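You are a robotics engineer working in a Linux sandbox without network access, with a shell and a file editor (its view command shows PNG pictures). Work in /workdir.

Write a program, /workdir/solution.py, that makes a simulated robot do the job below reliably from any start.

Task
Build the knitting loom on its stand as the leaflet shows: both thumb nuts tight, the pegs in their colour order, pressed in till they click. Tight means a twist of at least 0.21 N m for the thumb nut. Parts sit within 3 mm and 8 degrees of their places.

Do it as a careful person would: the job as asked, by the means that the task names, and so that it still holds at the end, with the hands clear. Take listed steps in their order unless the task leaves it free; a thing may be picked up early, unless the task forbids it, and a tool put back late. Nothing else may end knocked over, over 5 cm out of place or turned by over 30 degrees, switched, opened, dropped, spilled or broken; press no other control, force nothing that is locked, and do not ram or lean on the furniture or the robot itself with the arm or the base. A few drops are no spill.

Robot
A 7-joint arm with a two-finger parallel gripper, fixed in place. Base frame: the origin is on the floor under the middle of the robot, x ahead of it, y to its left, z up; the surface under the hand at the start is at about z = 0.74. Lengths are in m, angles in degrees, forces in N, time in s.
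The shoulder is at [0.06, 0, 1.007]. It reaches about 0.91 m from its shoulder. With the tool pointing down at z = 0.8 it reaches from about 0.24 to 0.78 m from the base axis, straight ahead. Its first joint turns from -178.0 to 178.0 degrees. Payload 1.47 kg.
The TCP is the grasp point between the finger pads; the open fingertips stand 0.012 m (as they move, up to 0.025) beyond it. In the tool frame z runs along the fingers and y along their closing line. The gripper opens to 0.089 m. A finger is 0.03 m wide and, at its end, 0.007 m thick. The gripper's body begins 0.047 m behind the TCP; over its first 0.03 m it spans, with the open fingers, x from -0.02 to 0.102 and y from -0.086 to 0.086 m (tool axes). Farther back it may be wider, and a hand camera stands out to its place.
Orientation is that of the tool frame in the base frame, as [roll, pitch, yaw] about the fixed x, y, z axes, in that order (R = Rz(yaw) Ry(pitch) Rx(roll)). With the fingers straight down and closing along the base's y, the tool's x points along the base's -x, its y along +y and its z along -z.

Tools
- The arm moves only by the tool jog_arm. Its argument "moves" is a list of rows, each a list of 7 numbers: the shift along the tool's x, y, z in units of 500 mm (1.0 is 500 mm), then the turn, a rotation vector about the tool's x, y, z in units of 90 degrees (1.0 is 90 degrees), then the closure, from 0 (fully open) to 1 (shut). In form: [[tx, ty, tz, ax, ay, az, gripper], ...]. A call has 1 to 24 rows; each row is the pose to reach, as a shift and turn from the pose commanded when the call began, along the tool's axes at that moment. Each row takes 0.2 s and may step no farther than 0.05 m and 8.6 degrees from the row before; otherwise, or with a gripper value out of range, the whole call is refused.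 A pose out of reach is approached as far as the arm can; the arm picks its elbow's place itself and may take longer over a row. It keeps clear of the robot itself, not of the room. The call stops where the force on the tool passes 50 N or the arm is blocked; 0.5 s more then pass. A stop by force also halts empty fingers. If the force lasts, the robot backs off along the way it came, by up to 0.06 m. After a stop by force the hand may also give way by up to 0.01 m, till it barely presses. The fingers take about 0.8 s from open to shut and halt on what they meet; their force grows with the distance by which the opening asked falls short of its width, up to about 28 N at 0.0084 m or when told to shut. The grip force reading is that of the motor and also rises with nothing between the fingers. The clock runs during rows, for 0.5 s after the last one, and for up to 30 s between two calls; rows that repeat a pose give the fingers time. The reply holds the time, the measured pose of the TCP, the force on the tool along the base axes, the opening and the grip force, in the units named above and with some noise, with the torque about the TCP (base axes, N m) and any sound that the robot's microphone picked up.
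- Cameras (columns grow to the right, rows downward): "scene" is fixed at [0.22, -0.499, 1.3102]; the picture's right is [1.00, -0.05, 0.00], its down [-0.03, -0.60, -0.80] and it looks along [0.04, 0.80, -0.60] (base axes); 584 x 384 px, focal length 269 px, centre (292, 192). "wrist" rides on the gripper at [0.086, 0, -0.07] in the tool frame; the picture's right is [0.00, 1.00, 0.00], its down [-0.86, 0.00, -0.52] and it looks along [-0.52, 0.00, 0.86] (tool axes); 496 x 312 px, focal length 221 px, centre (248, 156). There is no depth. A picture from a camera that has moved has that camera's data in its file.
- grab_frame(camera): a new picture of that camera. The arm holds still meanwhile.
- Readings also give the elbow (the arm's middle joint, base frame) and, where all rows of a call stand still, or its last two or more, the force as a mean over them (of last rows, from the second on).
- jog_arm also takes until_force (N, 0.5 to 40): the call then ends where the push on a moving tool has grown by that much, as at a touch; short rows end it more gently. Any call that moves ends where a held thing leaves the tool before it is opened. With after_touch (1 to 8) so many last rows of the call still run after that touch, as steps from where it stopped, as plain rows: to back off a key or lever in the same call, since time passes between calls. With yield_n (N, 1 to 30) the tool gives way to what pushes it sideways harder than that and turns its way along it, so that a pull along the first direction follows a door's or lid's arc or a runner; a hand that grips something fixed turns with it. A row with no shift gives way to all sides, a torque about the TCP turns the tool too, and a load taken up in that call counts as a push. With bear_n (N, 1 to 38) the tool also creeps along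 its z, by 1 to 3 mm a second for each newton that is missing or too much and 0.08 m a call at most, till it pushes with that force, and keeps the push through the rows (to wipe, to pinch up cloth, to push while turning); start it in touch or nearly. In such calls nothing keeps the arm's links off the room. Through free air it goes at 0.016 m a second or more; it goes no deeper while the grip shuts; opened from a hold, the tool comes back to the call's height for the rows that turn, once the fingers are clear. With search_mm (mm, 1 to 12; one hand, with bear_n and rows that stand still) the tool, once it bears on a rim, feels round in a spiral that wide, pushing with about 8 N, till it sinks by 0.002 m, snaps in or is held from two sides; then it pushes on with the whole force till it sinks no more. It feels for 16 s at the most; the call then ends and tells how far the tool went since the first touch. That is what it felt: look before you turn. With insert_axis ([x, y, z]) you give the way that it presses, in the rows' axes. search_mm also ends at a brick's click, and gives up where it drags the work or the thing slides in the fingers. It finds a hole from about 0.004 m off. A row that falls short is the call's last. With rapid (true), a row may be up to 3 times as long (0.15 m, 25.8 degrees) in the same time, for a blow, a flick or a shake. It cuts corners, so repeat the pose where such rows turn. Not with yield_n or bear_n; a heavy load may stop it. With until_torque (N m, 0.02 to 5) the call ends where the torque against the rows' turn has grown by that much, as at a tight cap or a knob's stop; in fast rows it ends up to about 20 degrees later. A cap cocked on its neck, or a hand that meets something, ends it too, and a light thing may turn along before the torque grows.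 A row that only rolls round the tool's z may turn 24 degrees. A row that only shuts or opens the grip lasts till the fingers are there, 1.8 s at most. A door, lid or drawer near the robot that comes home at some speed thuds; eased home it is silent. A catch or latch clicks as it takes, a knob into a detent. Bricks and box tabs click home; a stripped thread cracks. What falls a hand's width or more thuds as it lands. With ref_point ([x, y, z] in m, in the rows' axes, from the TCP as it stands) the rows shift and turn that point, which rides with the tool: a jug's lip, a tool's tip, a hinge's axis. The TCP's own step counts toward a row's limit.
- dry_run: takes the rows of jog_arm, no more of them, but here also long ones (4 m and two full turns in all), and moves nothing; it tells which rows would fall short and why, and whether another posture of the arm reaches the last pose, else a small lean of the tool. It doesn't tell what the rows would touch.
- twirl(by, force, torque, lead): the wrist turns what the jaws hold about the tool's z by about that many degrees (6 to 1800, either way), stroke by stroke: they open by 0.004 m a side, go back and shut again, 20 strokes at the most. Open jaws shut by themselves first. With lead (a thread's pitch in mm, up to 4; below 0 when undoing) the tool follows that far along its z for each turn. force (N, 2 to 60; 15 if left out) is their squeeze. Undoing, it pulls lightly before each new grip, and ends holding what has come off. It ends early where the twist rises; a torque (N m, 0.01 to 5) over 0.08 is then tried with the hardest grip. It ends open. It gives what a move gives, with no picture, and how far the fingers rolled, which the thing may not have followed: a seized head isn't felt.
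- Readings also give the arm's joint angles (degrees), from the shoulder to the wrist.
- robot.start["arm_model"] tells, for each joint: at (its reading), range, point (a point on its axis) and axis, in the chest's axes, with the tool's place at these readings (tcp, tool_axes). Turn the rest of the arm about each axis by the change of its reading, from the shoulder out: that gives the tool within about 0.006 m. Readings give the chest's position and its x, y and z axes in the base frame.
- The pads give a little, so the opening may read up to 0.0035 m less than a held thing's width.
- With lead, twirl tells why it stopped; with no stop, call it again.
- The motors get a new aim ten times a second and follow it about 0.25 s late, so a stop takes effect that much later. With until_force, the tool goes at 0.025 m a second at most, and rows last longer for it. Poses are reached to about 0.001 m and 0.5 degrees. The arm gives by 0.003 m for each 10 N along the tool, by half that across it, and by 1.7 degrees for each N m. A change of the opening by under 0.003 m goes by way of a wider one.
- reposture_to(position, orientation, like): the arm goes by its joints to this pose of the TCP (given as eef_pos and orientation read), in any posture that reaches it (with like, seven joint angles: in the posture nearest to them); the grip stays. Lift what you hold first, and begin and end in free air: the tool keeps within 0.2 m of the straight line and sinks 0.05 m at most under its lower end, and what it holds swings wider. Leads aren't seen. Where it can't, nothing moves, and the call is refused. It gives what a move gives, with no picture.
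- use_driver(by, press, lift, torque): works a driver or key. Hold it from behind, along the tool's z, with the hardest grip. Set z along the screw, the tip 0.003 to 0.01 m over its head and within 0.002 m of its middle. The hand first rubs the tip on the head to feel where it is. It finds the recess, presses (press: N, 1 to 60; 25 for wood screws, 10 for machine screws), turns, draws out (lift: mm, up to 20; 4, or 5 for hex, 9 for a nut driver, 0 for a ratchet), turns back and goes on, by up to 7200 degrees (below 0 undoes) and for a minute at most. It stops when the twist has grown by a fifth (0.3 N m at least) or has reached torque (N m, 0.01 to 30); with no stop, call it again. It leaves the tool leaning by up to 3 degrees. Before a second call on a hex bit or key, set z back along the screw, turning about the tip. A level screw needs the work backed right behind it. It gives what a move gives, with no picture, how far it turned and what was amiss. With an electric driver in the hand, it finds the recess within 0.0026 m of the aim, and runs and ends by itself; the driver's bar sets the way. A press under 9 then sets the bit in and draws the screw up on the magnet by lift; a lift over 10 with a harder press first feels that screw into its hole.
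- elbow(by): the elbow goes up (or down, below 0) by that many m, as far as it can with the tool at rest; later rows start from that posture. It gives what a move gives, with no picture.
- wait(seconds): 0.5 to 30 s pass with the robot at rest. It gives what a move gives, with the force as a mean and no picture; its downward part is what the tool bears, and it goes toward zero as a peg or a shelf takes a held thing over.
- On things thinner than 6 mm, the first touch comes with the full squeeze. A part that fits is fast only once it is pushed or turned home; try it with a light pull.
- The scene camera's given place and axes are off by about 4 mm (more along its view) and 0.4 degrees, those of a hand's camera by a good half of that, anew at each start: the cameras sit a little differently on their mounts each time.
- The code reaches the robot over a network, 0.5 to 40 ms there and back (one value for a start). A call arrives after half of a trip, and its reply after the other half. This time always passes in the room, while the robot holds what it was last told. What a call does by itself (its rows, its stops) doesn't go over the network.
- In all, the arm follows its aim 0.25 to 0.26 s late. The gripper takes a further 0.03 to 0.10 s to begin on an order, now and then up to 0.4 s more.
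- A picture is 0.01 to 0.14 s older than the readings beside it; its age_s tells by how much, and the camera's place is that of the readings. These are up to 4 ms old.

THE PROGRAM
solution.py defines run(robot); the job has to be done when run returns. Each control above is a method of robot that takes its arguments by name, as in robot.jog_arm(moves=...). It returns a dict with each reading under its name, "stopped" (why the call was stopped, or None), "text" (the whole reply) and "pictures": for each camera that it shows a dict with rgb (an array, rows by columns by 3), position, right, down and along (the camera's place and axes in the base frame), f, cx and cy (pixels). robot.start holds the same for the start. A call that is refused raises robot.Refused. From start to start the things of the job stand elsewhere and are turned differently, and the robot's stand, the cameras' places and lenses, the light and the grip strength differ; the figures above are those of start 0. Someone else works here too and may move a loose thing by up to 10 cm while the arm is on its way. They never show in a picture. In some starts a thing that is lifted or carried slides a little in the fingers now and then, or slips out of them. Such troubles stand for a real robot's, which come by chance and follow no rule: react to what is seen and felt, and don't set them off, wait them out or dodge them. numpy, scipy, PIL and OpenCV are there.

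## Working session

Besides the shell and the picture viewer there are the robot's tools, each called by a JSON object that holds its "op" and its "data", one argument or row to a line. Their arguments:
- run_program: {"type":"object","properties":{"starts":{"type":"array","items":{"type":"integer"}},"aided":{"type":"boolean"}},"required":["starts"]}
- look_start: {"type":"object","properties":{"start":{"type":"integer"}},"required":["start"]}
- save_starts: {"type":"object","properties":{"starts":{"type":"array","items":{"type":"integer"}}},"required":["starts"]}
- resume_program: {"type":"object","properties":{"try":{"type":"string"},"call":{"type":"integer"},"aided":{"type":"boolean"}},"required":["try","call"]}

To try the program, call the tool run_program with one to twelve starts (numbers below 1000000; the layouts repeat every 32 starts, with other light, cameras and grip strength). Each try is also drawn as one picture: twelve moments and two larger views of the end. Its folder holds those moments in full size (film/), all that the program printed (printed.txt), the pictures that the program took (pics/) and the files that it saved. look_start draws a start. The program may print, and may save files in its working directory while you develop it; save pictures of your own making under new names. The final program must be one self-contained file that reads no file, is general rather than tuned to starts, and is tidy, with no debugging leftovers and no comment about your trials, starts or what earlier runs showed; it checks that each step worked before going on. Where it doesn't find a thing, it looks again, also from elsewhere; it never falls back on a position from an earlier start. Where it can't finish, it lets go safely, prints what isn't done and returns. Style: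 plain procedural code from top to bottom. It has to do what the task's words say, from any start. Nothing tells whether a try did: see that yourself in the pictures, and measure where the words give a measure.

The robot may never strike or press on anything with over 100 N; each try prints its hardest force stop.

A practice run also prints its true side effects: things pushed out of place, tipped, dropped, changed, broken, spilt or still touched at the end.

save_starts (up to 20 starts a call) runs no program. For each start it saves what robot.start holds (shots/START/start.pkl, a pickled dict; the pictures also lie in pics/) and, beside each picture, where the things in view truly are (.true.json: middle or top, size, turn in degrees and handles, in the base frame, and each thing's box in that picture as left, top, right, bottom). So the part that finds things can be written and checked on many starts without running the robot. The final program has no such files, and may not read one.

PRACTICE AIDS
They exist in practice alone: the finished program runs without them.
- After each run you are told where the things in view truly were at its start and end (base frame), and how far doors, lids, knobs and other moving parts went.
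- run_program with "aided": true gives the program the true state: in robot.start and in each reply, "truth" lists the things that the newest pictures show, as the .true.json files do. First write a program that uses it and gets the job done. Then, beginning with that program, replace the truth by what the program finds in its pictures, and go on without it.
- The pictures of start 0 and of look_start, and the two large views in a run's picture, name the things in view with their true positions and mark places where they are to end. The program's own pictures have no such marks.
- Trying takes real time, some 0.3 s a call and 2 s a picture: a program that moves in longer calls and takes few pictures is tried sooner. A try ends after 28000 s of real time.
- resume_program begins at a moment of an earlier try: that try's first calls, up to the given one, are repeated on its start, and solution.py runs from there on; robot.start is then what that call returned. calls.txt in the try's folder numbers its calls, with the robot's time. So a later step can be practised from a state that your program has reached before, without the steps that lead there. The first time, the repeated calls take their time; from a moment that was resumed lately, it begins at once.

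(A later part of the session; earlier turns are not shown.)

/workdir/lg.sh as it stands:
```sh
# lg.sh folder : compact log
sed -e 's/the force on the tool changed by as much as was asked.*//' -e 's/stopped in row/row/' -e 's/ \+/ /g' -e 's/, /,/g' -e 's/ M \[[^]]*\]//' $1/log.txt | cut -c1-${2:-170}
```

{"op": "run_program", "data": {
  "starts": [214,215,216,218,219,221,194,195,229,236,249,254],
  "aided": true
}}

```text
start 214: the program ran to its end; ended at 1991 s after 850 calls; force stops 0; side effects: none; picture: runs/036_start214/film.png
truly, at the start (base frame, m): loom ring middle [0.324, 0.451, 0.756], turned 43.0 degrees; wooden sleeve middle [0.282, 0.258, 0.767], turned -170.0 degrees; wooden sleeve middle [0.482, 0.205, 0.776], turned 65.0 degrees; thumb nut middle [0.35, 0.269, 0.756], turned 43.0 degrees; thumb nut middle [0.597, -0.021, 0.756], turned -81.0 degrees; pink loom peg middle [0.798, 0.221, 0.763], turned -152.0 degrees; teal loom peg middle [0.41, 0.136, 0.75], turned 144.0 degrees; yellow loom peg middle [0.468, 0.075, 0.746], turned 48.0 degrees; pink loom peg middle [0.709, 0.041, 0.763], turned -66.0 degrees; teal loom peg middle [0.691, 0.164, 0.755], turned -139.0 degrees; yellow loom peg middle [0.787, 0.078, 0.763], turned 115.0 degrees; pink loom peg middle [0.638, 0.354, 0.763], turned 42.0 degrees; teal loom peg middle [0.798, 0.123, 0.763], turned 123.0 degrees; yellow loom peg middle [0.56, -0.041, 0.763], turned 131.0 degrees; pink loom peg middle [0.753, 0.018, 0.763], turned 116.0 degrees; teal loom peg middle [0.536, 0.016, 0.763], turned -86.0 degrees
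truly, at the end (base frame, m): loom ring middle [0.522, 0.315, 0.829], turned -45.0 degrees; wooden sleeve middle [0.448, 0.39, 0.794], turned 67.0 degrees; thumb nut middle [0.448, 0.39, 0.843], turned -48.0 degrees; thumb nut middle [0.596, 0.241, 0.843], turned -61.0 degrees; pink loom peg middle [0.55, 0.363, 0.849], turned -137.0 degrees; teal loom peg middle [0.522, 0.26, 0.848], turned -80.0 degrees; pink loom peg middle [0.57, 0.287, 0.848], turned -37.0 degrees; teal loom peg middle [0.577, 0.315, 0.849], turned -58.0 degrees; yellow loom peg middle [0.495, 0.363, 0.849], turned 144.0 degrees; pink loom peg middle [0.475, 0.343, 0.848], turned 100.0 degrees; teal loom peg middle [0.522, 0.37, 0.849], turned 155.0 degrees; teal loom peg middle [0.467, 0.315, 0.849], turned -7.0 degrees; yellow loom peg middle [0.45, 0.436, 0.755], turned 126.0 degrees; loom stand middle [0.522, 0.315, 0.801], turned -45.0 degrees; loom project board middle [0.487, 0.281, 0.751], turned -45.0 degrees; loom leaflet middle [0.682, 0.487, 0.873], turned -45.0 degrees
Mishap: the peg doesn't take hold in its hole
Mishap: there is no way to grip a yellow peg
Mishap: there is no way to grip a yellow peg
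Mishap: a part is no longer where it was
Mishap: there is no way to grip a yellow peg
Mishap: a part is no longer where it was
Mishap: a part is no longer where it was
Mishap: a part is no longer where it was
Mishap: a part is no longer where it was
Mishap: a part is no longer where it was
Mishap: a part is no longer where it was
Stopped: dev trouble limit
Not done: 1 x yellow peg.

start 215: the program ran to its end; ended at 1400 s after 711 calls; force stops 0; side effects: none; picture: runs/036_start215/film.png
truly, at the start (base frame, m): loom ring middle [0.257, 0.626, 0.756], turned -58.0 degrees; wooden sleeve middle [0.297, 0.313, 0.767], turned 104.0 degrees; wooden sleeve middle [0.5, 0.111, 0.767], turned 18.0 degrees; thumb nut middle [0.282, 0.363, 0.756], turned 167.0 degrees; thumb nut middle [0.342, 0.258, 0.747], turned 47.0 degrees; pink loom peg middle [0.602, 0.088, 0.763], turned 150.0 degrees; teal loom peg middle [0.715, 0.356, 0.763], turned 132.0 degrees; yellow loom peg middle [0.364, 0.382, 0.755], turned 127.0 degrees; pink loom peg middle [0.746, 0.226, 0.763], turned 86.0 degrees; teal loom peg middle [0.403, 0.318, 0.755], turned -145.0 degrees; yellow loom peg middle [0.47, 0.147, 0.763], turned -158.0 degrees; pink loom peg middle [0.796, 0.254, 0.746], turned 160.0 degrees; teal loom peg middle [0.439, 0.207, 0.755], turned -173.0 degrees; yellow loom peg middle [0.409, 0.221, 0.763], turned -70.0 degrees; pink loom peg middle [0.476, 0.28, 0.755], turned 17.0 degrees; teal loom peg middle [0.608, 0.47, 0.763], turned 125.0 degrees
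truly, at the end (base frame, m): loom ring middle [0.486, 0.425, 0.829], turned -45.0 degrees; wooden sleeve middle [0.412, 0.499, 0.794], turned 127.0 degrees; thumb nut middle [0.412, 0.499, 0.843], turned 144.0 degrees; thumb nut middle [0.559, 0.349, 0.843], turned 7.0 degrees; pink loom peg middle [0.458, 0.378, 0.849], turned 178.0 degrees; teal loom peg middle [0.431, 0.426, 0.849], turned 147.0 degrees; yellow loom peg middle [0.438, 0.398, 0.849], turned 122.0 degrees; pink loom peg middle [0.514, 0.472, 0.848], turned 117.0 degrees; teal loom peg middle [0.485, 0.37, 0.848], turned -91.0 degrees; yellow loom peg middle [0.459, 0.473, 0.849], turned -145.0 degrees; pink loom peg middle [0.438, 0.453, 0.848], turned 121.0 degrees; teal loom peg middle [0.486, 0.48, 0.848], turned 46.0 degrees; yellow loom peg middle [0.513, 0.377, 0.849], turned -70.0 degrees; pink loom peg middle [0.533, 0.397, 0.848], turned 29.0 degrees; teal loom peg middle [0.541, 0.425, 0.848], turned -176.0 degrees; yellow loom peg middle [0.534, 0.452, 0.848], turned 116.0 degrees
Mishap: a part is no longer where it was
The loom is built.

start 216: the program ran to its end; ended at 1168 s after 581 calls; force stops 0; side effects: none; picture: runs/036_start216/film.png
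truly, at the start (base frame, m): loom ring middle [0.245, 0.574, 0.756], turned 138.0 degrees; wooden sleeve middle [0.248, 0.293, 0.767], turned -71.0 degrees; wooden sleeve middle [0.516, 0.057, 0.776], turned 49.0 degrees; thumb nut middle [0.298, 0.224, 0.747], turned 69.0 degrees; thumb nut middle [0.326, 0.289, 0.756], turned -15.0 degrees; pink loom peg middle [0.379, 0.185, 0.763], turned 55.0 degrees; teal loom peg middle [0.585, 0.304, 0.755], turned -69.0 degrees; yellow loom peg middle [0.586, 0.201, 0.762], turned 16.0 degrees; pink loom peg middle [0.402, 0.273, 0.755], turned 29.0 degrees; teal loom peg middle [0.72, 0.23, 0.755], turned -158.0 degrees; yellow loom peg middle [0.612, 0.056, 0.763], turned 79.0 degrees; pink loom peg middle [0.424, 0.095, 0.763], turned -65.0 degrees; teal loom peg middle [0.767, 0.201, 0.763], turned 131.0 degrees; yellow loom peg middle [0.564, 0.035, 0.763], turned 123.0 degrees; pink loom peg middle [0.725, 0.303, 0.763], turned -18.0 degrees; yellow loom peg middle [0.397, 0.11, 0.763], turned 29.0 degrees
truly, at the end (base frame, m): loom ring middle [0.452, 0.383, 0.829], turned 133.0 degrees; wooden sleeve middle [0.381, 0.461, 0.794], turned -74.0 degrees; wooden sleeve middle [0.522, 0.307, 0.794], turned 77.0 degrees; thumb nut middle [0.38, 0.461, 0.843], turned 55.0 degrees; thumb nut middle [0.523, 0.306, 0.843], turned -87.0 degrees; pink loom peg middle [0.423, 0.337, 0.848], turned 70.0 degrees; teal loom peg middle [0.507, 0.381, 0.848], turned -48.0 degrees; yellow loom peg middle [0.501, 0.409, 0.848], turned 96.0 degrees; pink loom peg middle [0.406, 0.413, 0.848], turned -16.0 degrees; teal loom peg middle [0.45, 0.328, 0.848], turned -122.0 degrees; yellow loom peg middle [0.478, 0.335, 0.849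], turned 94.0 degrees; pink loom peg middle [0.499, 0.354, 0.849], turned -6.0 degrees; teal loom peg middle [0.455, 0.439, 0.849], turned 147.0 degrees; yellow loom peg middle [0.427, 0.432, 0.848], turned 154.0 degrees; pink loom peg middle [0.482, 0.43, 0.848], turned -4.0 degrees; teal loom peg middle [0.397, 0.386, 0.849], turned -32.0 degrees
The loom is built.

start 218: the program ran to its end; ended at 1273 s after 641 calls; force stops 0; side effects: none; picture: runs/036_start218/film.png
truly, at the start (base frame, m): loom ring middle [0.218, 0.557, 0.756], turned 43.0 degrees; wooden sleeve middle [0.31, 0.211, 0.767], turned -158.0 degrees; wooden sleeve middle [0.35, 0.298, 0.776], turned -131.0 degrees; teal loom peg middle [0.536, 0.071, 0.746], turned -71.0 degrees; yellow loom peg middle [0.513, 0.184, 0.755], turned -129.0 degrees; pink loom peg middle [0.735, 0.24, 0.763], turned -6.0 degrees; teal loom peg middle [0.426, 0.155, 0.754], turned -15.0 degrees; yellow loom peg middle [0.482, 0.503, 0.763], turned 122.0 degrees; pink loom peg middle [0.52, 0.481, 0.763], turned -35.0 degrees; teal loom peg middle [0.387, 0.148, 0.763], turned 177.0 degrees; yellow loom peg middle [0.411, 0.207, 0.755], turned 161.0 degrees; pink loom peg middle [0.68, 0.313, 0.763], turned -51.0 degrees; teal loom peg middle [0.638, 0.378, 0.746], turned 66.0 degrees; yellow loom peg middle [0.687, 0.203, 0.763], turned -27.0 degrees; loom stand middle [0.416, 0.423, 0.801], turned -45.0 degrees; loom project board middle [0.38, 0.387, 0.751], turned -45.0 degrees
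truly, at the end (base frame, m): loom ring middle [0.417, 0.425, 0.829], turned -45.0 degrees; wooden sleeve middle [0.491, 0.35, 0.794], turned -144.0 degrees; wooden sleeve middle [0.342, 0.497, 0.794], turned -115.0 degrees; thumb nut middle [0.342, 0.497, 0.843], turned -34.0 degrees; thumb nut middle [0.492, 0.35, 0.843], turned 134.0 degrees; pink loom peg middle [0.444, 0.473, 0.849], turned 13.0 degrees; teal loom peg middle [0.417, 0.37, 0.848], turned 90.0 degrees; yellow loom peg middle [0.37, 0.397, 0.848], turned 146.0 degrees; pink loom peg middle [0.369, 0.452, 0.848], turned 36.0 degrees; teal loom peg middle [0.417, 0.48, 0.849], turned 121.0 degrees; yellow loom peg middle [0.464, 0.453, 0.848], turned 47.0 degrees; pink loom peg middle [0.39, 0.377, 0.849], turned 24.0 degrees; teal loom peg middle [0.362, 0.424, 0.849], turned -122.0 degrees; yellow loom peg middle [0.389, 0.472, 0.848], turned 74.0 degrees; pink loom peg middle [0.465, 0.397, 0.848], turned -36.0 degrees; teal loom peg middle [0.472, 0.425, 0.848], turned -61.0 degrees
Mishap: the ring isn't in the grip
Mishap: the peg isn't in the grip
The loom is built.

start 219: the program ran to its end; ended at 1843 s after 1004 calls; force stops 0; side effects: none; picture: runs/036_start219/film.png
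truly, at the start (base frame, m): loom ring middle [0.345, 0.51, 0.756], turned 82.0 degrees; wooden sleeve middle [0.478, 0.235, 0.776], turned 56.0 degrees; wooden sleeve middle [0.488, 0.11, 0.749], turned -46.0 degrees; thumb nut middle [0.561, 0.083, 0.756], turned -23.0 degrees; thumb nut middle [0.399, 0.217, 0.747], turned -58.0 degrees; pink loom peg middle [0.587, 0.166, 0.755], turned 43.0 degrees; teal loom peg middle [0.677, -0.029, 0.754], turned -46.0 degrees; yellow loom peg middle [0.791, 0.227, 0.755], turned 47.0 degrees; pink loom peg middle [0.48, 0.156, 0.753], turned -52.0 degrees; teal loom peg middle [0.623, -0.032, 0.746], turned -114.0 degrees; yellow loom peg middle [0.438, 0.17, 0.763], turned 133.0 degrees; pink loom peg middle [0.639, 0.13, 0.755], turned 15.0 degrees; teal loom peg middle [0.834, 0.04, 0.763], turned 14.0 degrees; yellow loom peg middle [0.543, 0.145, 0.755], turned 129.0 degrees; pink loom peg middle [0.901, 0.187, 0.746], turned -150.0 degrees; teal loom peg middle [0.699, 0.163, 0.755], turned 43.0 degrees
truly, at the end (base frame, m): loom ring middle [0.592, 0.318, 0.829], turned -45.0 degrees; wooden sleeve middle [0.518, 0.392, 0.794], turned 68.0 degrees; wooden sleeve middle [0.667, 0.244, 0.794], turned -38.0 degrees; thumb nut middle [0.667, 0.243, 0.843], turned -45.0 degrees; thumb nut middle [0.518, 0.392, 0.843], turned -83.0 degrees; pink loom peg middle [0.565, 0.27, 0.848], turned -1.0 degrees; teal loom peg middle [0.647, 0.317, 0.849], turned 29.0 degrees; yellow loom peg middle [0.64, 0.346, 0.848], turned 122.0 degrees; pink loom peg middle [0.619, 0.365, 0.849], turned 120.0 degrees; teal loom peg middle [0.592, 0.373, 0.849], turned 152.0 degrees; yellow loom peg middle [0.62, 0.27, 0.849],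 turned 134.0 degrees; pink loom peg middle [0.64, 0.29, 0.849], turned -99.0 degrees; teal loom peg middle [0.537, 0.317, 0.849], turned 44.0 degrees; yellow loom peg middle [0.545, 0.29, 0.849], turned 119.0 degrees; pink loom peg middle [0.545, 0.345, 0.849], turned -143.0 degrees; teal loom peg middle [0.593, 0.263, 0.848], turned -126.0 degrees
Mishap: a part is no longer where it was
Mishap: the peg doesn't take hold in its hole
Mishap: the peg doesn't take hold in its hole
Mishap: the peg doesn't take hold in its hole
Mishap: the peg doesn't take hold in its hole
Mishap: the peg doesn't take hold in its hole
Mishap: the peg doesn't take hold in its hole
Mishap: a peg isn't where it was put
The loom is built.

start 221: the program ran to its end; ended at 1564 s after 846 calls; force stops 0; side effects: none; picture: runs/036_start221/film.png
truly, at the start (base frame, m): loom ring middle [0.55, 0.46, 0.756], turned 169.0 degrees; wooden sleeve middle [0.416, -0.049, 0.776], turned -97.0 degrees; wooden sleeve middle [0.388, -0.198, 0.767], turned -94.0 degrees; thumb nut middle [0.408, 0.328, 0.756], turned -34.0 degrees; thumb nut middle [0.577, -0.162, 0.752], turned -131.0 degrees; pink loom peg middle [0.713, -0.13, 0.763], turned -123.0 degrees; teal loom peg middle [0.692, -0.037, 0.763], turned 115.0 degrees; yellow loom peg middle [0.396, 0.005, 0.763], turned 46.0 degrees; pink loom peg middle [0.63, -0.166, 0.752], turned 48.0 degrees; teal loom peg middle [0.413, 0.069, 0.755], turned -140.0 degrees; yellow loom peg middle [0.382, -0.153, 0.763], turned 155.0 degrees; pink loom peg middle [0.659, -0.129, 0.755], turned 154.0 degrees; teal loom peg middle [0.476, -0.004, 0.755], turned 70.0 degrees; yellow loom peg middle [0.686, -0.004, 0.754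], turned 112.0 degrees; pink loom peg middle [0.442, -0.095, 0.755], turned 159.0 degrees; teal loom peg middle [0.704, -0.162, 0.763], turned 54.0 degrees
truly, at the end (base frame, m): loom ring middle [0.594, 0.154, 0.829], turned -90.0 degrees; wooden sleeve middle [0.594, 0.26, 0.794], turned -50.0 degrees; wooden sleeve middle [0.593, 0.05, 0.794], turned -68.0 degrees; thumb nut middle [0.593, 0.049, 0.843], turned -105.0 degrees; thumb nut middle [0.594, 0.259, 0.843], turned -18.0 degrees; pink loom peg middle [0.647, 0.168, 0.849], turned -16.0 degrees; teal loom peg middle [0.633, 0.115, 0.848], turned -171.0 degrees; yellow loom peg middle [0.541, 0.169, 0.848], turned 121.0 degrees; pink loom peg middle [0.541, 0.14, 0.848], turned 178.0 degrees; teal loom peg middle [0.555, 0.116, 0.848], turned -106.0 degrees; yellow loom peg middle [0.609, 0.207, 0.848], turned 169.0 degrees; pink loom peg middle [0.58, 0.208, 0.849], turned 82.0 degrees; teal loom peg middle [0.633, 0.193, 0.848], turned 0.0 degrees; yellow loom peg middle [0.647, 0.14, 0.848], turned -85.0 degrees; pink loom peg middle [0.608, 0.101, 0.848], turned -109.0 degrees; teal loom peg middle [0.555, 0.194, 0.849], turned 100.0 degrees
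Mishap: the ring isn't in the grip
Mishap: the peg isn't in the grip
Mishap: the peg isn't in the grip
The loom is built.

start 194: the program ran to its end; ended at 1276 s after 622 calls; force stops 0; side effects: none; picture: runs/036_start194/film.png
truly, at the start (base frame, m): loom ring middle [0.231, 0.429, 0.756], turned 146.0 degrees; wooden sleeve middle [0.458, 0.118, 0.776], turned 100.0 degrees; wooden sleeve middle [0.475, 0.03, 0.776], turned -122.0 degrees; thumb nut middle [0.34, 0.107, 0.747], turned -9.0 degrees; thumb nut middle [0.247, 0.201, 0.747], turned -23.0 degrees; pink loom peg middle [0.395, 0.207, 0.755], turned 86.0 degrees; teal loom peg middle [0.745, 0.034, 0.746], turned 134.0 degrees; yellow loom peg middle [0.391, 0.057, 0.763], turned -136.0 degrees; pink loom peg middle [0.626, -0.078, 0.763], turned -99.0 degrees; teal loom peg middle [0.606, 0.17, 0.755], turned 39.0 degrees; yellow loom peg middle [0.672, 0.266, 0.763], turned -14.0 degrees; pink loom peg middle [0.649, -0.017, 0.763], turned 172.0 degrees; teal loom peg middle [0.58, 0.05, 0.755], turned 40.0 degrees; yellow loom peg middle [0.613, 0.322, 0.763], turned -78.0 degrees; pink loom peg middle [0.687, 0.198, 0.755], turned 56.0 degrees; teal loom peg middle [0.763, 0.204, 0.763], turned -114.0 degrees
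truly, at the end (base frame, m): loom ring middle [0.488, 0.281, 0.829], turned 135.0 degrees; wooden sleeve middle [0.414, 0.355, 0.794], turned 130.0 degrees; thumb nut middle [0.414, 0.355, 0.843], turned -4.0 degrees; thumb nut middle [0.562, 0.207, 0.843], turned -80.0 degrees; pink loom peg middle [0.516, 0.329, 0.848], turned -167.0 degrees; teal loom peg middle [0.488, 0.226, 0.848], turned -101.0 degrees; yellow loom peg middle [0.536, 0.309, 0.848], turned -13.0 degrees; pink loom peg middle [0.536, 0.253, 0.849], turned -40.0 degrees; teal loom peg middle [0.543, 0.281, 0.848], turned 143.0 degrees; yellow loom peg middle [0.44, 0.254, 0.848], turned -60.0 degrees; pink loom peg middle [0.46, 0.234, 0.849], turned -157.0 degrees; teal loom peg middle [0.433, 0.281, 0.848], turned -125.0 degrees; yellow loom peg middle [0.461, 0.329, 0.849], turned -33.0 degrees; pink loom peg middle [0.44, 0.309, 0.848], turned 27.0 degrees; teal loom peg middle [0.488, 0.336, 0.848], turned -99.0 degrees; yellow loom peg middle [0.516, 0.233, 0.848], turned 180.0 degrees
Mishap: the peg isn't in the grip
The loom is built.

start 195: the program ran to its end; ended at 1567 s after 666 calls; force stops 0; side effects: none; picture: runs/036_start195/film.png
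truly, at the start (base frame, m): loom ring middle [0.246, 0.593, 0.756], turned -173.0 degrees; wooden sleeve middle [0.319, 0.443, 0.776], turned -19.0 degrees; wooden sleeve middle [0.49, 0.103, 0.767], turned -175.0 degrees; thumb nut middle [0.352, 0.236, 0.747], turned 27.0 degrees; thumb nut middle [0.425, 0.26, 0.756], turned 22.0 degrees; pink loom peg middle [0.524, 0.182, 0.755], turned -133.0 degrees; teal loom peg middle [0.604, 0.049, 0.763], turned 130.0 degrees; yellow loom peg middle [0.498, 0.264, 0.755], turned -102.0 degrees; pink loom peg middle [0.647, 0.074, 0.763], turned 98.0 degrees; teal loom peg middle [0.605, 0.286, 0.774], turned 0.0 degrees; yellow loom peg middle [0.678, 0.343, 0.754], turned 122.0 degrees; pink loom peg middle [0.663, 0.127, 0.763], turned 158.0 degrees; teal loom peg middle [0.71, 0.205, 0.754], turned -137.0 degrees; yellow loom peg middle [0.538, 0.061, 0.746], turned -129.0 degrees; pink loom peg middle [0.587, 0.102, 0.754], turned 68.0 degrees; teal loom peg middle [0.426, 0.179, 0.763], turned -156.0 degrees
truly, at the end (base frame, m): loom ring middle [0.491, 0.416, 0.829], turned 136.0 degrees; wooden sleeve middle [0.414, 0.488, 0.794], turned -5.0 degrees; wooden sleeve middle [0.566, 0.344, 0.794], turned -169.0 degrees; thumb nut middle [0.415, 0.489, 0.843], turned 31.0 degrees; thumb nut middle [0.567, 0.344, 0.843], turned 13.0 degrees; pink loom peg middle [0.539, 0.39, 0.848], turned 122.0 degrees; teal loom peg middle [0.546, 0.417, 0.848], turned -155.0 degrees; yellow loom peg middle [0.519, 0.369, 0.848], turned -149.0 degrees; pink loom peg middle [0.464, 0.368, 0.848], turned 145.0 degrees; teal loom peg middle [0.492, 0.361, 0.848], turned -15.0 degrees; yellow loom peg middle [0.603, 0.334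, 0.755], turned -56.0 degrees; pink loom peg middle [0.442, 0.443, 0.849], turned -172.0 degrees; teal loom peg middle [0.489, 0.471, 0.848], turned 49.0 degrees; yellow loom peg middle [0.462, 0.463, 0.848], turned 83.0 degrees; pink loom peg middle [0.517, 0.464, 0.848], turned 45.0 degrees; teal loom peg middle [0.436, 0.415, 0.849], turned -109.0 degrees
Mishap: the peg isn't in the grip
Mishap: there is no way to grip a yellow peg
Mishap: there is no way to grip a yellow peg
Mishap: there is no way to grip a yellow peg
Mishap: there is no way to grip a yellow peg
Mishap: there is no way to grip a yellow peg
Mishap: there is no way to grip a yellow peg
Mishap: there is no way to grip a yellow peg
Mishap: there is no way to grip a yellow peg
Mishap: there is no way to grip a yellow peg
Mishap: there is no way to grip a yellow peg
Stopped: dev trouble limit
Not done: 1 x yellow peg.

start 229: the program ran to its end; ended at 1232 s after 605 calls; force stops 0; side effects: none; picture: runs/036_start229/film.png
truly, at the start (base frame, m): loom ring middle [0.104, 0.625, 0.756], turned 126.0 degrees; wooden sleeve middle [0.192, 0.347, 0.767], turned -175.0 degrees; wooden sleeve middle [0.215, 0.46, 0.776], turned 138.0 degrees; thumb nut middle [0.56, 0.146, 0.747], turned 53.0 degrees; pink loom peg middle [0.576, 0.209, 0.763], turned 148.0 degrees; teal loom peg middle [0.42, 0.11, 0.746], turned -122.0 degrees; yellow loom peg middle [0.227, 0.408, 0.755], turned 42.0 degrees; pink loom peg middle [0.537, 0.445, 0.763], turned -30.0 degrees; teal loom peg middle [0.269, 0.239, 0.763], turned -63.0 degrees; yellow loom peg middle [0.667, 0.336, 0.763], turned -163.0 degrees; pink loom peg middle [0.632, 0.252, 0.763], turned 176.0 degrees; teal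 loom peg middle [0.465, 0.246, 0.755], turned -131.0 degrees; yellow loom peg middle [0.477, 0.301, 0.755], turned 54.0 degrees; pink loom peg middle [0.673, 0.256, 0.763], turned 111.0 degrees; teal loom peg middle [0.613, 0.332, 0.755], turned 80.0 degrees; yellow loom peg middle [0.466, 0.086, 0.763], turned -154.0 degrees
truly, at the end (base frame, m): loom ring middle [0.381, 0.461, 0.829], turned 135.0 degrees; wooden sleeve middle [0.308, 0.535, 0.794], turned 171.0 degrees; wooden sleeve middle [0.455, 0.385, 0.794], turned 113.0 degrees; thumb nut middle [0.308, 0.535, 0.843], turned 101.0 degrees; thumb nut middle [0.455, 0.385, 0.843], turned 59.0 degrees; pink loom peg middle [0.409, 0.508, 0.848], turned -176.0 degrees; teal loom peg middle [0.382, 0.516, 0.848], turned -147.0 degrees; yellow loom peg middle [0.334, 0.434, 0.849], turned 117.0 degrees; pink loom peg middle [0.353, 0.413, 0.849], turned 28.0 degrees; teal loom peg middle [0.326, 0.461, 0.849], turned -32.0 degrees; yellow loom peg middle [0.409, 0.413, 0.849], turned -163.0 degrees; pink loom peg middle [0.334, 0.489, 0.849], turned -153.0 degrees; teal loom peg middle [0.381, 0.406, 0.848], turned -60.0 degrees; yellow loom peg middle [0.429, 0.488, 0.848], turned -19.0 degrees; pink loom peg middle [0.429, 0.433, 0.849], turned 125.0 degrees; teal loom peg middle [0.436, 0.46, 0.848], turned 31.0 degrees
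The loom is built.

start 236: the program ran to its end; ended at 1552 s after 774 calls; force stops 0; side effects: none; picture: runs/036_start236/film.png
truly, at the start (base frame, m): loom ring middle [0.308, 0.493, 0.756], turned 32.0 degrees; wooden sleeve middle [0.703, 0.354, 0.767], turned 104.0 degrees; wooden sleeve middle [0.85, 0.133, 0.767], turned -48.0 degrees; thumb nut middle [0.492, 0.249, 0.756], turned -171.0 degrees; thumb nut middle [0.562, 0.125, 0.756], turned 177.0 degrees; pink loom peg middle [0.652, 0.008, 0.755], turned 33.0 degrees; teal loom peg middle [0.731, 0.282, 0.755], turned 171.0 degrees; yellow loom peg middle [0.499, 0.199, 0.755], turned 113.0 degrees; pink loom peg middle [0.317, 0.263, 0.746], turned -134.0 degrees; teal loom peg middle [0.593, 0.04, 0.763], turned -151.0 degrees; yellow loom peg middle [0.703, 0.227, 0.755], turned 30.0 degrees; pink loom peg middle [0.447, 0.459, 0.755], turned 122.0 degrees; teal loom peg middle [0.516, 0.17, 0.755], turned 36.0 degrees; yellow loom peg middle [0.762, 0.157, 0.755], turned 38.0 degrees; pink loom peg middle [0.661, 0.395, 0.763], turned 124.0 degrees; teal loom peg middle [0.411, 0.193, 0.763], turned 1.0 degrees
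truly, at the end (base frame, m): loom ring middle [0.557, 0.354, 0.829], turned -45.0 degrees; wooden sleeve middle [0.482, 0.427, 0.794], turned 111.0 degrees; wooden sleeve middle [0.631, 0.28, 0.794], turned -36.0 degrees; thumb nut middle [0.631, 0.279, 0.843], turned -72.0 degrees; thumb nut middle [0.483, 0.428, 0.843], turned 178.0 degrees; pink loom peg middle [0.53, 0.306, 0.848], turned 137.0 degrees; teal loom peg middle [0.557, 0.409, 0.849], turned -43.0 degrees; yellow loom peg middle [0.53, 0.401, 0.848], turned 29.0 degrees; pink loom peg middle [0.51, 0.381, 0.848], turned -27.0 degrees; teal loom peg middle [0.612, 0.354, 0.849], turned -76.0 degrees; yellow loom peg middle [0.605, 0.381, 0.848], turned 145.0 degrees; pink loom peg middle [0.585, 0.401, 0.848], turned 178.0 degrees; teal loom peg middle [0.557, 0.299, 0.848], turned -119.0 degrees; yellow loom peg middle [0.51, 0.326, 0.848], turned 126.0 degrees; pink loom peg middle [0.605, 0.326, 0.849], turned 126.0 degrees; teal loom peg middle [0.502, 0.354, 0.849], turned 32.0 degrees
Mishap: the peg doesn't take hold in its hole
Mishap: a part is no longer where it was
The loom is built.

start 249: the program ran to its end; ended at 1204 s after 581 calls; force stops 0; side effects: none; picture: runs/036_start249/film.png
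truly, at the start (base frame, m): loom ring middle [0.605, 0.373, 0.756], turned -87.0 degrees; wooden sleeve middle [0.415, -0.025, 0.749], turned 90.0 degrees; wooden sleeve middle [0.591, -0.238, 0.749], turned 173.0 degrees; thumb nut middle [0.44, 0.228, 0.753], turned 97.0 degrees; thumb nut middle [0.473, -0.166, 0.756], turned -1.0 degrees; pink loom peg middle [0.463, 0.008, 0.755], turned -157.0 degrees; teal loom peg middle [0.716, -0.266, 0.746], turned -92.0 degrees; yellow loom peg middle [0.425, -0.165, 0.763], turned 58.0 degrees; pink loom peg middle [0.438, 0.048, 0.763], turned -13.0 degrees; teal loom peg middle [0.472, -0.105, 0.755], turned -83.0 degrees; yellow loom peg middle [0.773, -0.172, 0.763], turned -87.0 degrees; pink loom peg middle [0.557, -0.262, 0.763], turned 86.0 degrees; teal loom peg middle [0.681, -0.24, 0.763], turned -47.0 degrees; yellow loom peg middle [0.534, -0.027, 0.755], turned 180.0 degrees; pink loom peg middle [0.75, -0.002, 0.763], turned 81.0 degrees; teal loom peg middle [0.423, 0.124, 0.763], turned -112.0 degrees
truly, at the end (base frame, m): loom ring middle [0.644, 0.106, 0.829], turned -90.0 degrees; wooden sleeve middle [0.644, 0.001, 0.794], turned 22.0 degrees; wooden sleeve middle [0.645, 0.21, 0.794], turned 83.0 degrees; thumb nut middle [0.644, 0.21, 0.843], turned -153.0 degrees; thumb nut middle [0.644, 0.0, 0.843], turned -2.0 degrees; pink loom peg middle [0.591, 0.092, 0.848], turned -134.0 degrees; teal loom peg middle [0.683, 0.144, 0.848], turned 178.0 degrees; yellow loom peg middle [0.631, 0.053, 0.849], turned 73.0 degrees; pink loom peg middle [0.698, 0.12, 0.849], turned 45.0 degrees; teal loom peg middle [0.605, 0.067, 0.848], turned -164.0 degrees; yellow loom peg middle [0.659, 0.159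, 0.848], turned -88.0 degrees; pink loom peg middle [0.63, 0.159, 0.849], turned 131.0 degrees; teal loom peg middle [0.606, 0.145, 0.848], turned 0.0 degrees; yellow loom peg middle [0.698, 0.091, 0.848], turned 166.0 degrees; pink loom peg middle [0.659, 0.053, 0.849], turned 141.0 degrees; teal loom peg middle [0.684, 0.067, 0.849], turned -98.0 degrees
The loom is built.

start 254: the program ran to its end; ended at 1351 s after 693 calls; force stops 0; side effects: none; picture: runs/036_start254/film.png
truly, at the start (base frame, m): loom ring middle [0.163, 0.596, 0.756], turned -8.0 degrees; wooden sleeve middle [0.164, 0.362, 0.767], turned -15.0 degrees; wooden sleeve middle [0.479, 0.103, 0.776], turned -127.0 degrees; thumb nut middle [0.535, 0.457, 0.747], turned 98.0 degrees; thumb nut middle [0.607, 0.387, 0.747], turned 153.0 degrees; pink loom peg middle [0.667, 0.346, 0.763], turned 125.0 degrees; teal loom peg middle [0.564, 0.205, 0.755], turned 56.0 degrees; yellow loom peg middle [0.576, 0.108, 0.763], turned -55.0 degrees; pink loom peg middle [0.306, 0.243, 0.763], turned 146.0 degrees; teal loom peg middle [0.432, 0.235, 0.755], turned 41.0 degrees; yellow loom peg middle [0.452, 0.132, 0.755], turned 78.0 degrees; pink loom peg middle [0.401, 0.215, 0.755], turned 41.0 degrees; teal loom peg middle [0.706, 0.188, 0.763], turned -53.0 degrees; yellow loom peg middle [0.636, 0.118, 0.763], turned 143.0 degrees; pink loom peg middle [0.686, 0.262, 0.754], turned 159.0 degrees; teal loom peg middle [0.627, 0.161, 0.763], turned 84.0 degrees
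truly, at the end (base frame, m): loom ring middle [0.416, 0.423, 0.829], turned -45.0 degrees; wooden sleeve middle [0.342, 0.497, 0.794], turned -83.0 degrees; thumb nut middle [0.49, 0.349, 0.843], turned -102.0 degrees; thumb nut middle [0.342, 0.497, 0.843], turned -53.0 degrees; pink loom peg middle [0.464, 0.395, 0.849], turned 153.0 degrees; teal loom peg middle [0.417, 0.478, 0.848], turned -35.0 degrees; yellow loom peg middle [0.444, 0.375, 0.849], turned -42.0 degrees; pink loom peg middle [0.369, 0.451, 0.848], turned 161.0 degrees; teal loom peg middle [0.416, 0.368, 0.848], turned 35.0 degrees; yellow loom peg middle [0.369, 0.396, 0.849], turned 136.0 degrees; pink loom peg middle [0.444, 0.471, 0.849], turned 136.0 degrees; teal loom peg middle [0.362, 0.423, 0.849], turned 6.0 degrees; yellow loom peg middle [0.389, 0.471, 0.848], turned 158.0 degrees; pink loom peg middle [0.389, 0.375, 0.848], turned -74.0 degrees; teal loom peg middle [0.472, 0.423, 0.849], turned 144.0 degrees; yellow loom peg middle [0.464, 0.451, 0.848], turned -148.0 degrees
Mishap: the peg isn't in the grip
Mishap: a part is no longer where it was
The loom is built.
```

```bash
cd /workdir
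sh lg.sh runs/036_start214 150 | grep -n -B12 -A26 "take hold" | cut -c1-160
```

```text
234-1152s c539 a79 MOVE ypeg(-0.220,-0.029,0.016 t85 az-166) lean 15 w 14 open 24 -> ypeg(0.017,0.102,0.109 t0 az-31) built 161 real 1789
235-1163s c543 a80 confirm ypeg(-0.220,-0.029,0.016 t85 az-166) [-0.06 0.01 0. ] 0.23 0.91 0.94
236-1170s c549 a80 at [-0.8 0.1 0.6] F [0.1,-0.8,-0.2] w 24.1
237-1171s c550 a80 shut [-0.6 0.4 0.6] F [-0.3,0.5,0.0] w 13.5
238-1176s c554 a80 refused [ 63. 45. -3. 54. -26. 112. 81.] [ 31. 59. 2. 23. 3. 111. 17.]
239-1185s c558 a80 jogged [-1.3 -0.4 -0.4] F [0.1,-1.3,-0.9] w 13.5
240-1185s c558 a80 [ 28. 55. 12. 32. -4. 107. 20.]
241-1187s c561 a81 held (0.88 0.90 0.82) [ 0.48 0.72 -0.73] 0.85
242-1187s c561 a81 hover stand 1.07 0.96 0.60
243-1187s c561 a81 ring 1 [-0.2 -0.1 0.01] 0.00
244-1190s c563 a81 over [-0.1 0.1 0. ] F [-1.3,0.3,0.1] w 13.5
245-1193s c564 a81 down [ 0.3 -0.1 -6.9] d=3.9 F [-0.3,1.0,4.3] w 13.5
246:1197s c566 a81 TROUBLE the peg doesn't take hold in its hole
247-1202s c571 a82 held (0.86 0.87 0.82) [ 0.24 0.22 -0.6 ] 0.63
248-1206s c573 a82 over [ 0.3 -0.2 0.3] F [0.3,0.1,-0.6] w 13.5
249-1209s c574 a82 down [ -0.2 -0.1 -10.3] d=7.2 F [0.3,-0.2,0.4] w 13.5
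250-1210s c575 a82 lower [-0.1 -0.1 0.2] d=0.3 F [-0.3,0.1,1.3] w 13.5 row 6: 
251-1212s c576 a82 open F [-0.7,0.6,-1.0] w 21.8
252-1212s c577 a82 MOVE ypeg(0.182,-0.075,0.035 t0 az0) lean 0 w 14 open 24 -> ypeg(-0.011,-0.005,0.109 t0 az-31) built 80 real 1877
253-1216s c581 a83 confirm ypeg(0.182,-0.075,0.035 t0 az0) [-1.02 -0.55 0. ] 0.00 0.95 0.90
254-1224s c587 a83 at [-0.6 -0.6 0.5] F [-0.1,1.1,1.4] w 23.6
255-1225s c588 a83 shut [-0.6 -0.6 0.5] F [-0.3,0.0,-0.3] w 13.6
256-1230s c593 a84 held (0.90 0.91 0.82) [ 0.05 -0.27 -0.13] 0.47
257-1230s c593 a84 hover stand 1.93 0.99 0.38
258-1230s c593 a84 ring 2 [ 0.81 0.17 -0.04] -0.00
259-1235s c597 a84 over [-0.1 -0.3 0.1] F [0.2,0.0,-0.9] w 13.6
260-1238s c598 a84 down [ 0. 0.2 -7.4] d=4.4 F [0.6,0.1,0.1] w 13.6 row 12: 
261-1242s c599 a84 press d=-0.5 F [-3.0,-2.2,12.1] w 13.6 heard: snap
262-1244s c601 a84 open F [0.0,-0.2,0.4] w 22.5
263-1245s c602 a84 MOVE ypeg(0.159,0.100,0.016 t87 az95) lean 90 w 47 open 57 -> ypeg(-0.220,-0.030,0.016 t90 az-166) rest 418 real 1930
264-1258s c607 a85 confirm ypeg(0.159,0.100,0.016 t87 az95) [-0.34 -0.51 0. ] 0.21 0.92 0.91
265-1266s c613 a85 at [-0.6 -0. -0.9] F [0.8,-0.2,0.0] w 57.5
266-1267s c614 a85 shut [-0.3 -0. -0.4] F [0.9,0.1,-0.7] w 47.1
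267-1274s c620 a86 held (0.89 0.91 0.79) [ 0.66 -0.31 -0.58] 0.96
268-1279s c622 a86 lower [-0.4 0.3 -0.2] d=-0.2 F [-0.2,0.2,1.0] w 47.1 row 8: 
269-1280s c623 a86 open F [0.2,-0.2,-0.7] w 54.8
270-1316s c646 a92 search 0 6 17
271-1356s c654 a94 search 0 2 17
272-1356s c654 a94 TROUBLE there is no way to grip a yellow peg
```

```bash
cd /workdir && sh lg.sh runs/036_start219 150 | grep -B9 "take hold" | grep -v "hover stand\| over \|ring [0-9]" | cut -c1-140; echo; sh lg.sh runs/036_start236 150 | grep -B11 -A9 "take hold" | cut -c1-140
```

```text
1394s c711 a100 down [-0.6 0.1 -1.9] d=-1.1 F [-0.9,-0.2,0.7] w 13.7 row 8: 
1396s c712 a100 again d=0.0 F [0.1,-0.8,1.3] w 13.7 row 5: 
1413s c713 a100 feel [-2.1 -0.1 -5.6] d=2.6 F [0.9,1.0,5.5] w 13.4 the tool went since the first touch: [-0.0018,-0.0005,-0.0036]
1414s c714 a100 again d=0.2 F [-0.2,0.9,0.8] w 13.4 row 5: 
1422s c715 a100 feel [ -3.8 -4.7 -11.3] d=8.3 F [0.2,0.5,0.9] w 13.4 the tool went since the first touch: [-0.0011,-0.0033,-0.0053] row 3: i
1425s c716 a100 press d=-3.2 F [-1.2,3.2,5.2] w 13.4
1426s c717 a100 more F [0.0,2.6,5.1] w 13.4
1431s c720 a100 TROUBLE the peg doesn't take hold in its hole
--
1456s c739 a102 at [ 0. 0.1 -0.2] F [-0.1,0.1,-0.8] w 23.6
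1457s c740 a102 shut [0.3 0.2 0. ] F [0.0,0.3,0.2] w 13.9
1464s c746 a103 held (0.67 0.79 0.69) [ 2.54 -0.42 3.98] 0.79
1470s c749 a103 down [ -0.1 0.4 -11.5] d=8.5 F [0.5,0.8,-0.3] w 13.9
1473s c750 a103 press d=-0.7 F [0.0,-0.6,6.1] w 13.9
1474s c751 a103 more F [-1.1,-0.4,10.8] w 13.9
1479s c754 a103 TROUBLE the peg doesn't take hold in its hole
--
1502s c769 a105 at [ 0. -0.5 -0.1] F [-0.8,0.1,-0.3] w 23.7
1503s c770 a105 shut [ 0. -0.5 -0.1] F [0.1,0.3,0.0] w 14.1
1510s c775 a106 held (0.51 0.73 0.80) [2.24 0.71 5.78] 1.97
1519s c781 a106 down [ 0.4 -0.5 -10.1] d=7.1 F [-0.4,0.8,0.0] w 14.1
1521s c782 a106 press d=-0.5 F [-1.3,-1.2,9.3] w 14.1
1523s c783 a106 more F [-1.6,-1.1,11.9] w 14.1
1528s c786 a106 TROUBLE the peg doesn't take hold in its hole
--
1556s c810 a108 at [0.2 0.6 0.9] F [-0.4,0.1,1.0] w 23.6
1558s c811 a108 shut [0.2 0.6 0.8] F [-0.3,-0.1,-0.8] w 13.4
1564s c816 a109 held (0.74 0.87 0.69) [3.19 0.27 3.19] 0.95
1572s c822 a109 down [ 0.4 -0.3 -10.2] d=7.2 F [-0.1,-0.3,0.0] w 13.4
1575s c823 a109 press d=-0.5 F [-1.1,-0.1,9.4] w 13.2
1576s c824 a109 more F [-1.4,0.0,11.7] w 13.2
1581s c827 a109 TROUBLE the peg doesn't take hold in its hole
--
1606s c844 a111 at [ 0.1 -0.1 0.2] F [-0.7,1.1,0.4] w 23.9
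1607s c845 a111 shut [ 0.2 -0.1 0.3] F [0.5,-0.7,0.5] w 13.5
1614s c850 a112 held (0.75 0.89 0.69) [2.86 0.07 3.37] 1.44
1620s c852 a112 down [ -0.3 -0.1 -10.4] d=7.4 F [-0.5,-0.2,0.5] w 13.5
1622s c853 a112 press d=-0.4 F [0.0,0.1,8.8] w 13.5
1624s c854 a112 more F [-1.5,-1.1,10.4] w 13.5
1629s c857 a112 TROUBLE the peg doesn't take hold in its hole
--
1655s c876 a114 at [-0.2 0. 0. ] F [0.1,-0.3,0.3] w 23.7
1656s c877 a114 shut [-0.2 0. 0. ] F [-0.9,-0.7,-0.2] w 13.5
1663s c883 a115 held (0.71 0.84 0.64) [ 1.98 -0.45 3.82] 1.62
1670s c887 a115 down [ 0.6 0.4 -11. ] d=8.0 F [-0.2,0.1,-0.5] w 13.5
1672s c888 a115 press d=-0.7 F [-0.7,-1.5,7.0] w 13.5
1673s c889 a115 more F [-0.9,-1.5,10.8] w 13.5
1678s c892 a115 TROUBLE the peg doesn't take hold in its hole

794s c311 a57 confirm ppeg(-0.105,-0.183,0.007 t90 az-177) [-0.33 -0.06 -0. ] 1.29 0.89 0.95
800s c315 a57 at [ 0.3 -0.3 -0.4] F [-0.2,0.4,0.3] w 24.1
801s c316 a57 shut [ 0.3 -0.3 -0.3] F [1.1,0.0,-0.5] w 14.0
807s c320 a58 held (0.83 0.83 0.94) [-0.95 -0.01 -0.1 ] 1.04
807s c320 a58 hover stand 1.18 0.99 0.06
807s c320 a58 ring 10 [-0.18 0.16 0.03] 0.03
810s c322 a58 over [-0.4 0.3 -0.4] F [0.0,-0.4,-0.8] w 14.0
813s c323 a58 down [-0.7 0.6 -2.9] d=-0.1 F [-0.1,-0.2,1.1] w 14.0 row 8: 
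814s c324 a58 again d=0.0 F [-0.1,0.3,1.3] w 14.0 row 4: 
831s c325 a58 feel [-1.1 -1.3 -6.8] d=3.7 F [0.3,0.7,6.3] w 13.6 the tool went since the first touch: [0.0003,-0.0019,-0.0038]
835s c326 a58 press d=1.9 F [3.9,0.5,17.2] w 13.6
839s c329 a58 TROUBLE the peg doesn't take hold in its hole
843s c333 a59 held (0.66 0.80 0.94) [-5.17 -0.16 -3.5 ] 0.77
846s c335 a59 over [ 0.2 -0.5 0.3] F [-0.3,0.1,-0.6] w 13.6
849s c336 a59 down [-1.1 0.8 -9.9] d=6.8 F [-0.8,0.9,2.0] w 13.6
850s c337 a59 lower [-0.9 0.7 3.1] d=3.1 F [0.7,-0.3,0.9] w 13.6 row 5: 
852s c338 a59 open F [-0.1,-0.4,0.2] w 22.3
852s c339 a59 MOVE ppeg(0.182,-0.019,0.035 t0 az0) lean 0 w 14 open 24 -> ppeg(0.015,-0.002,0.109 t0 az-22) built 61 real 1426
857s c343 a60 confirm ppeg(0.182,-0.019,0.035 t0 az0) [7.5 2.44 0. ] 0.00 0.43 0.77
857s c343 a60 TROUBLE a part is no longer where it was
865s c350 a62 search 0 2 17
```

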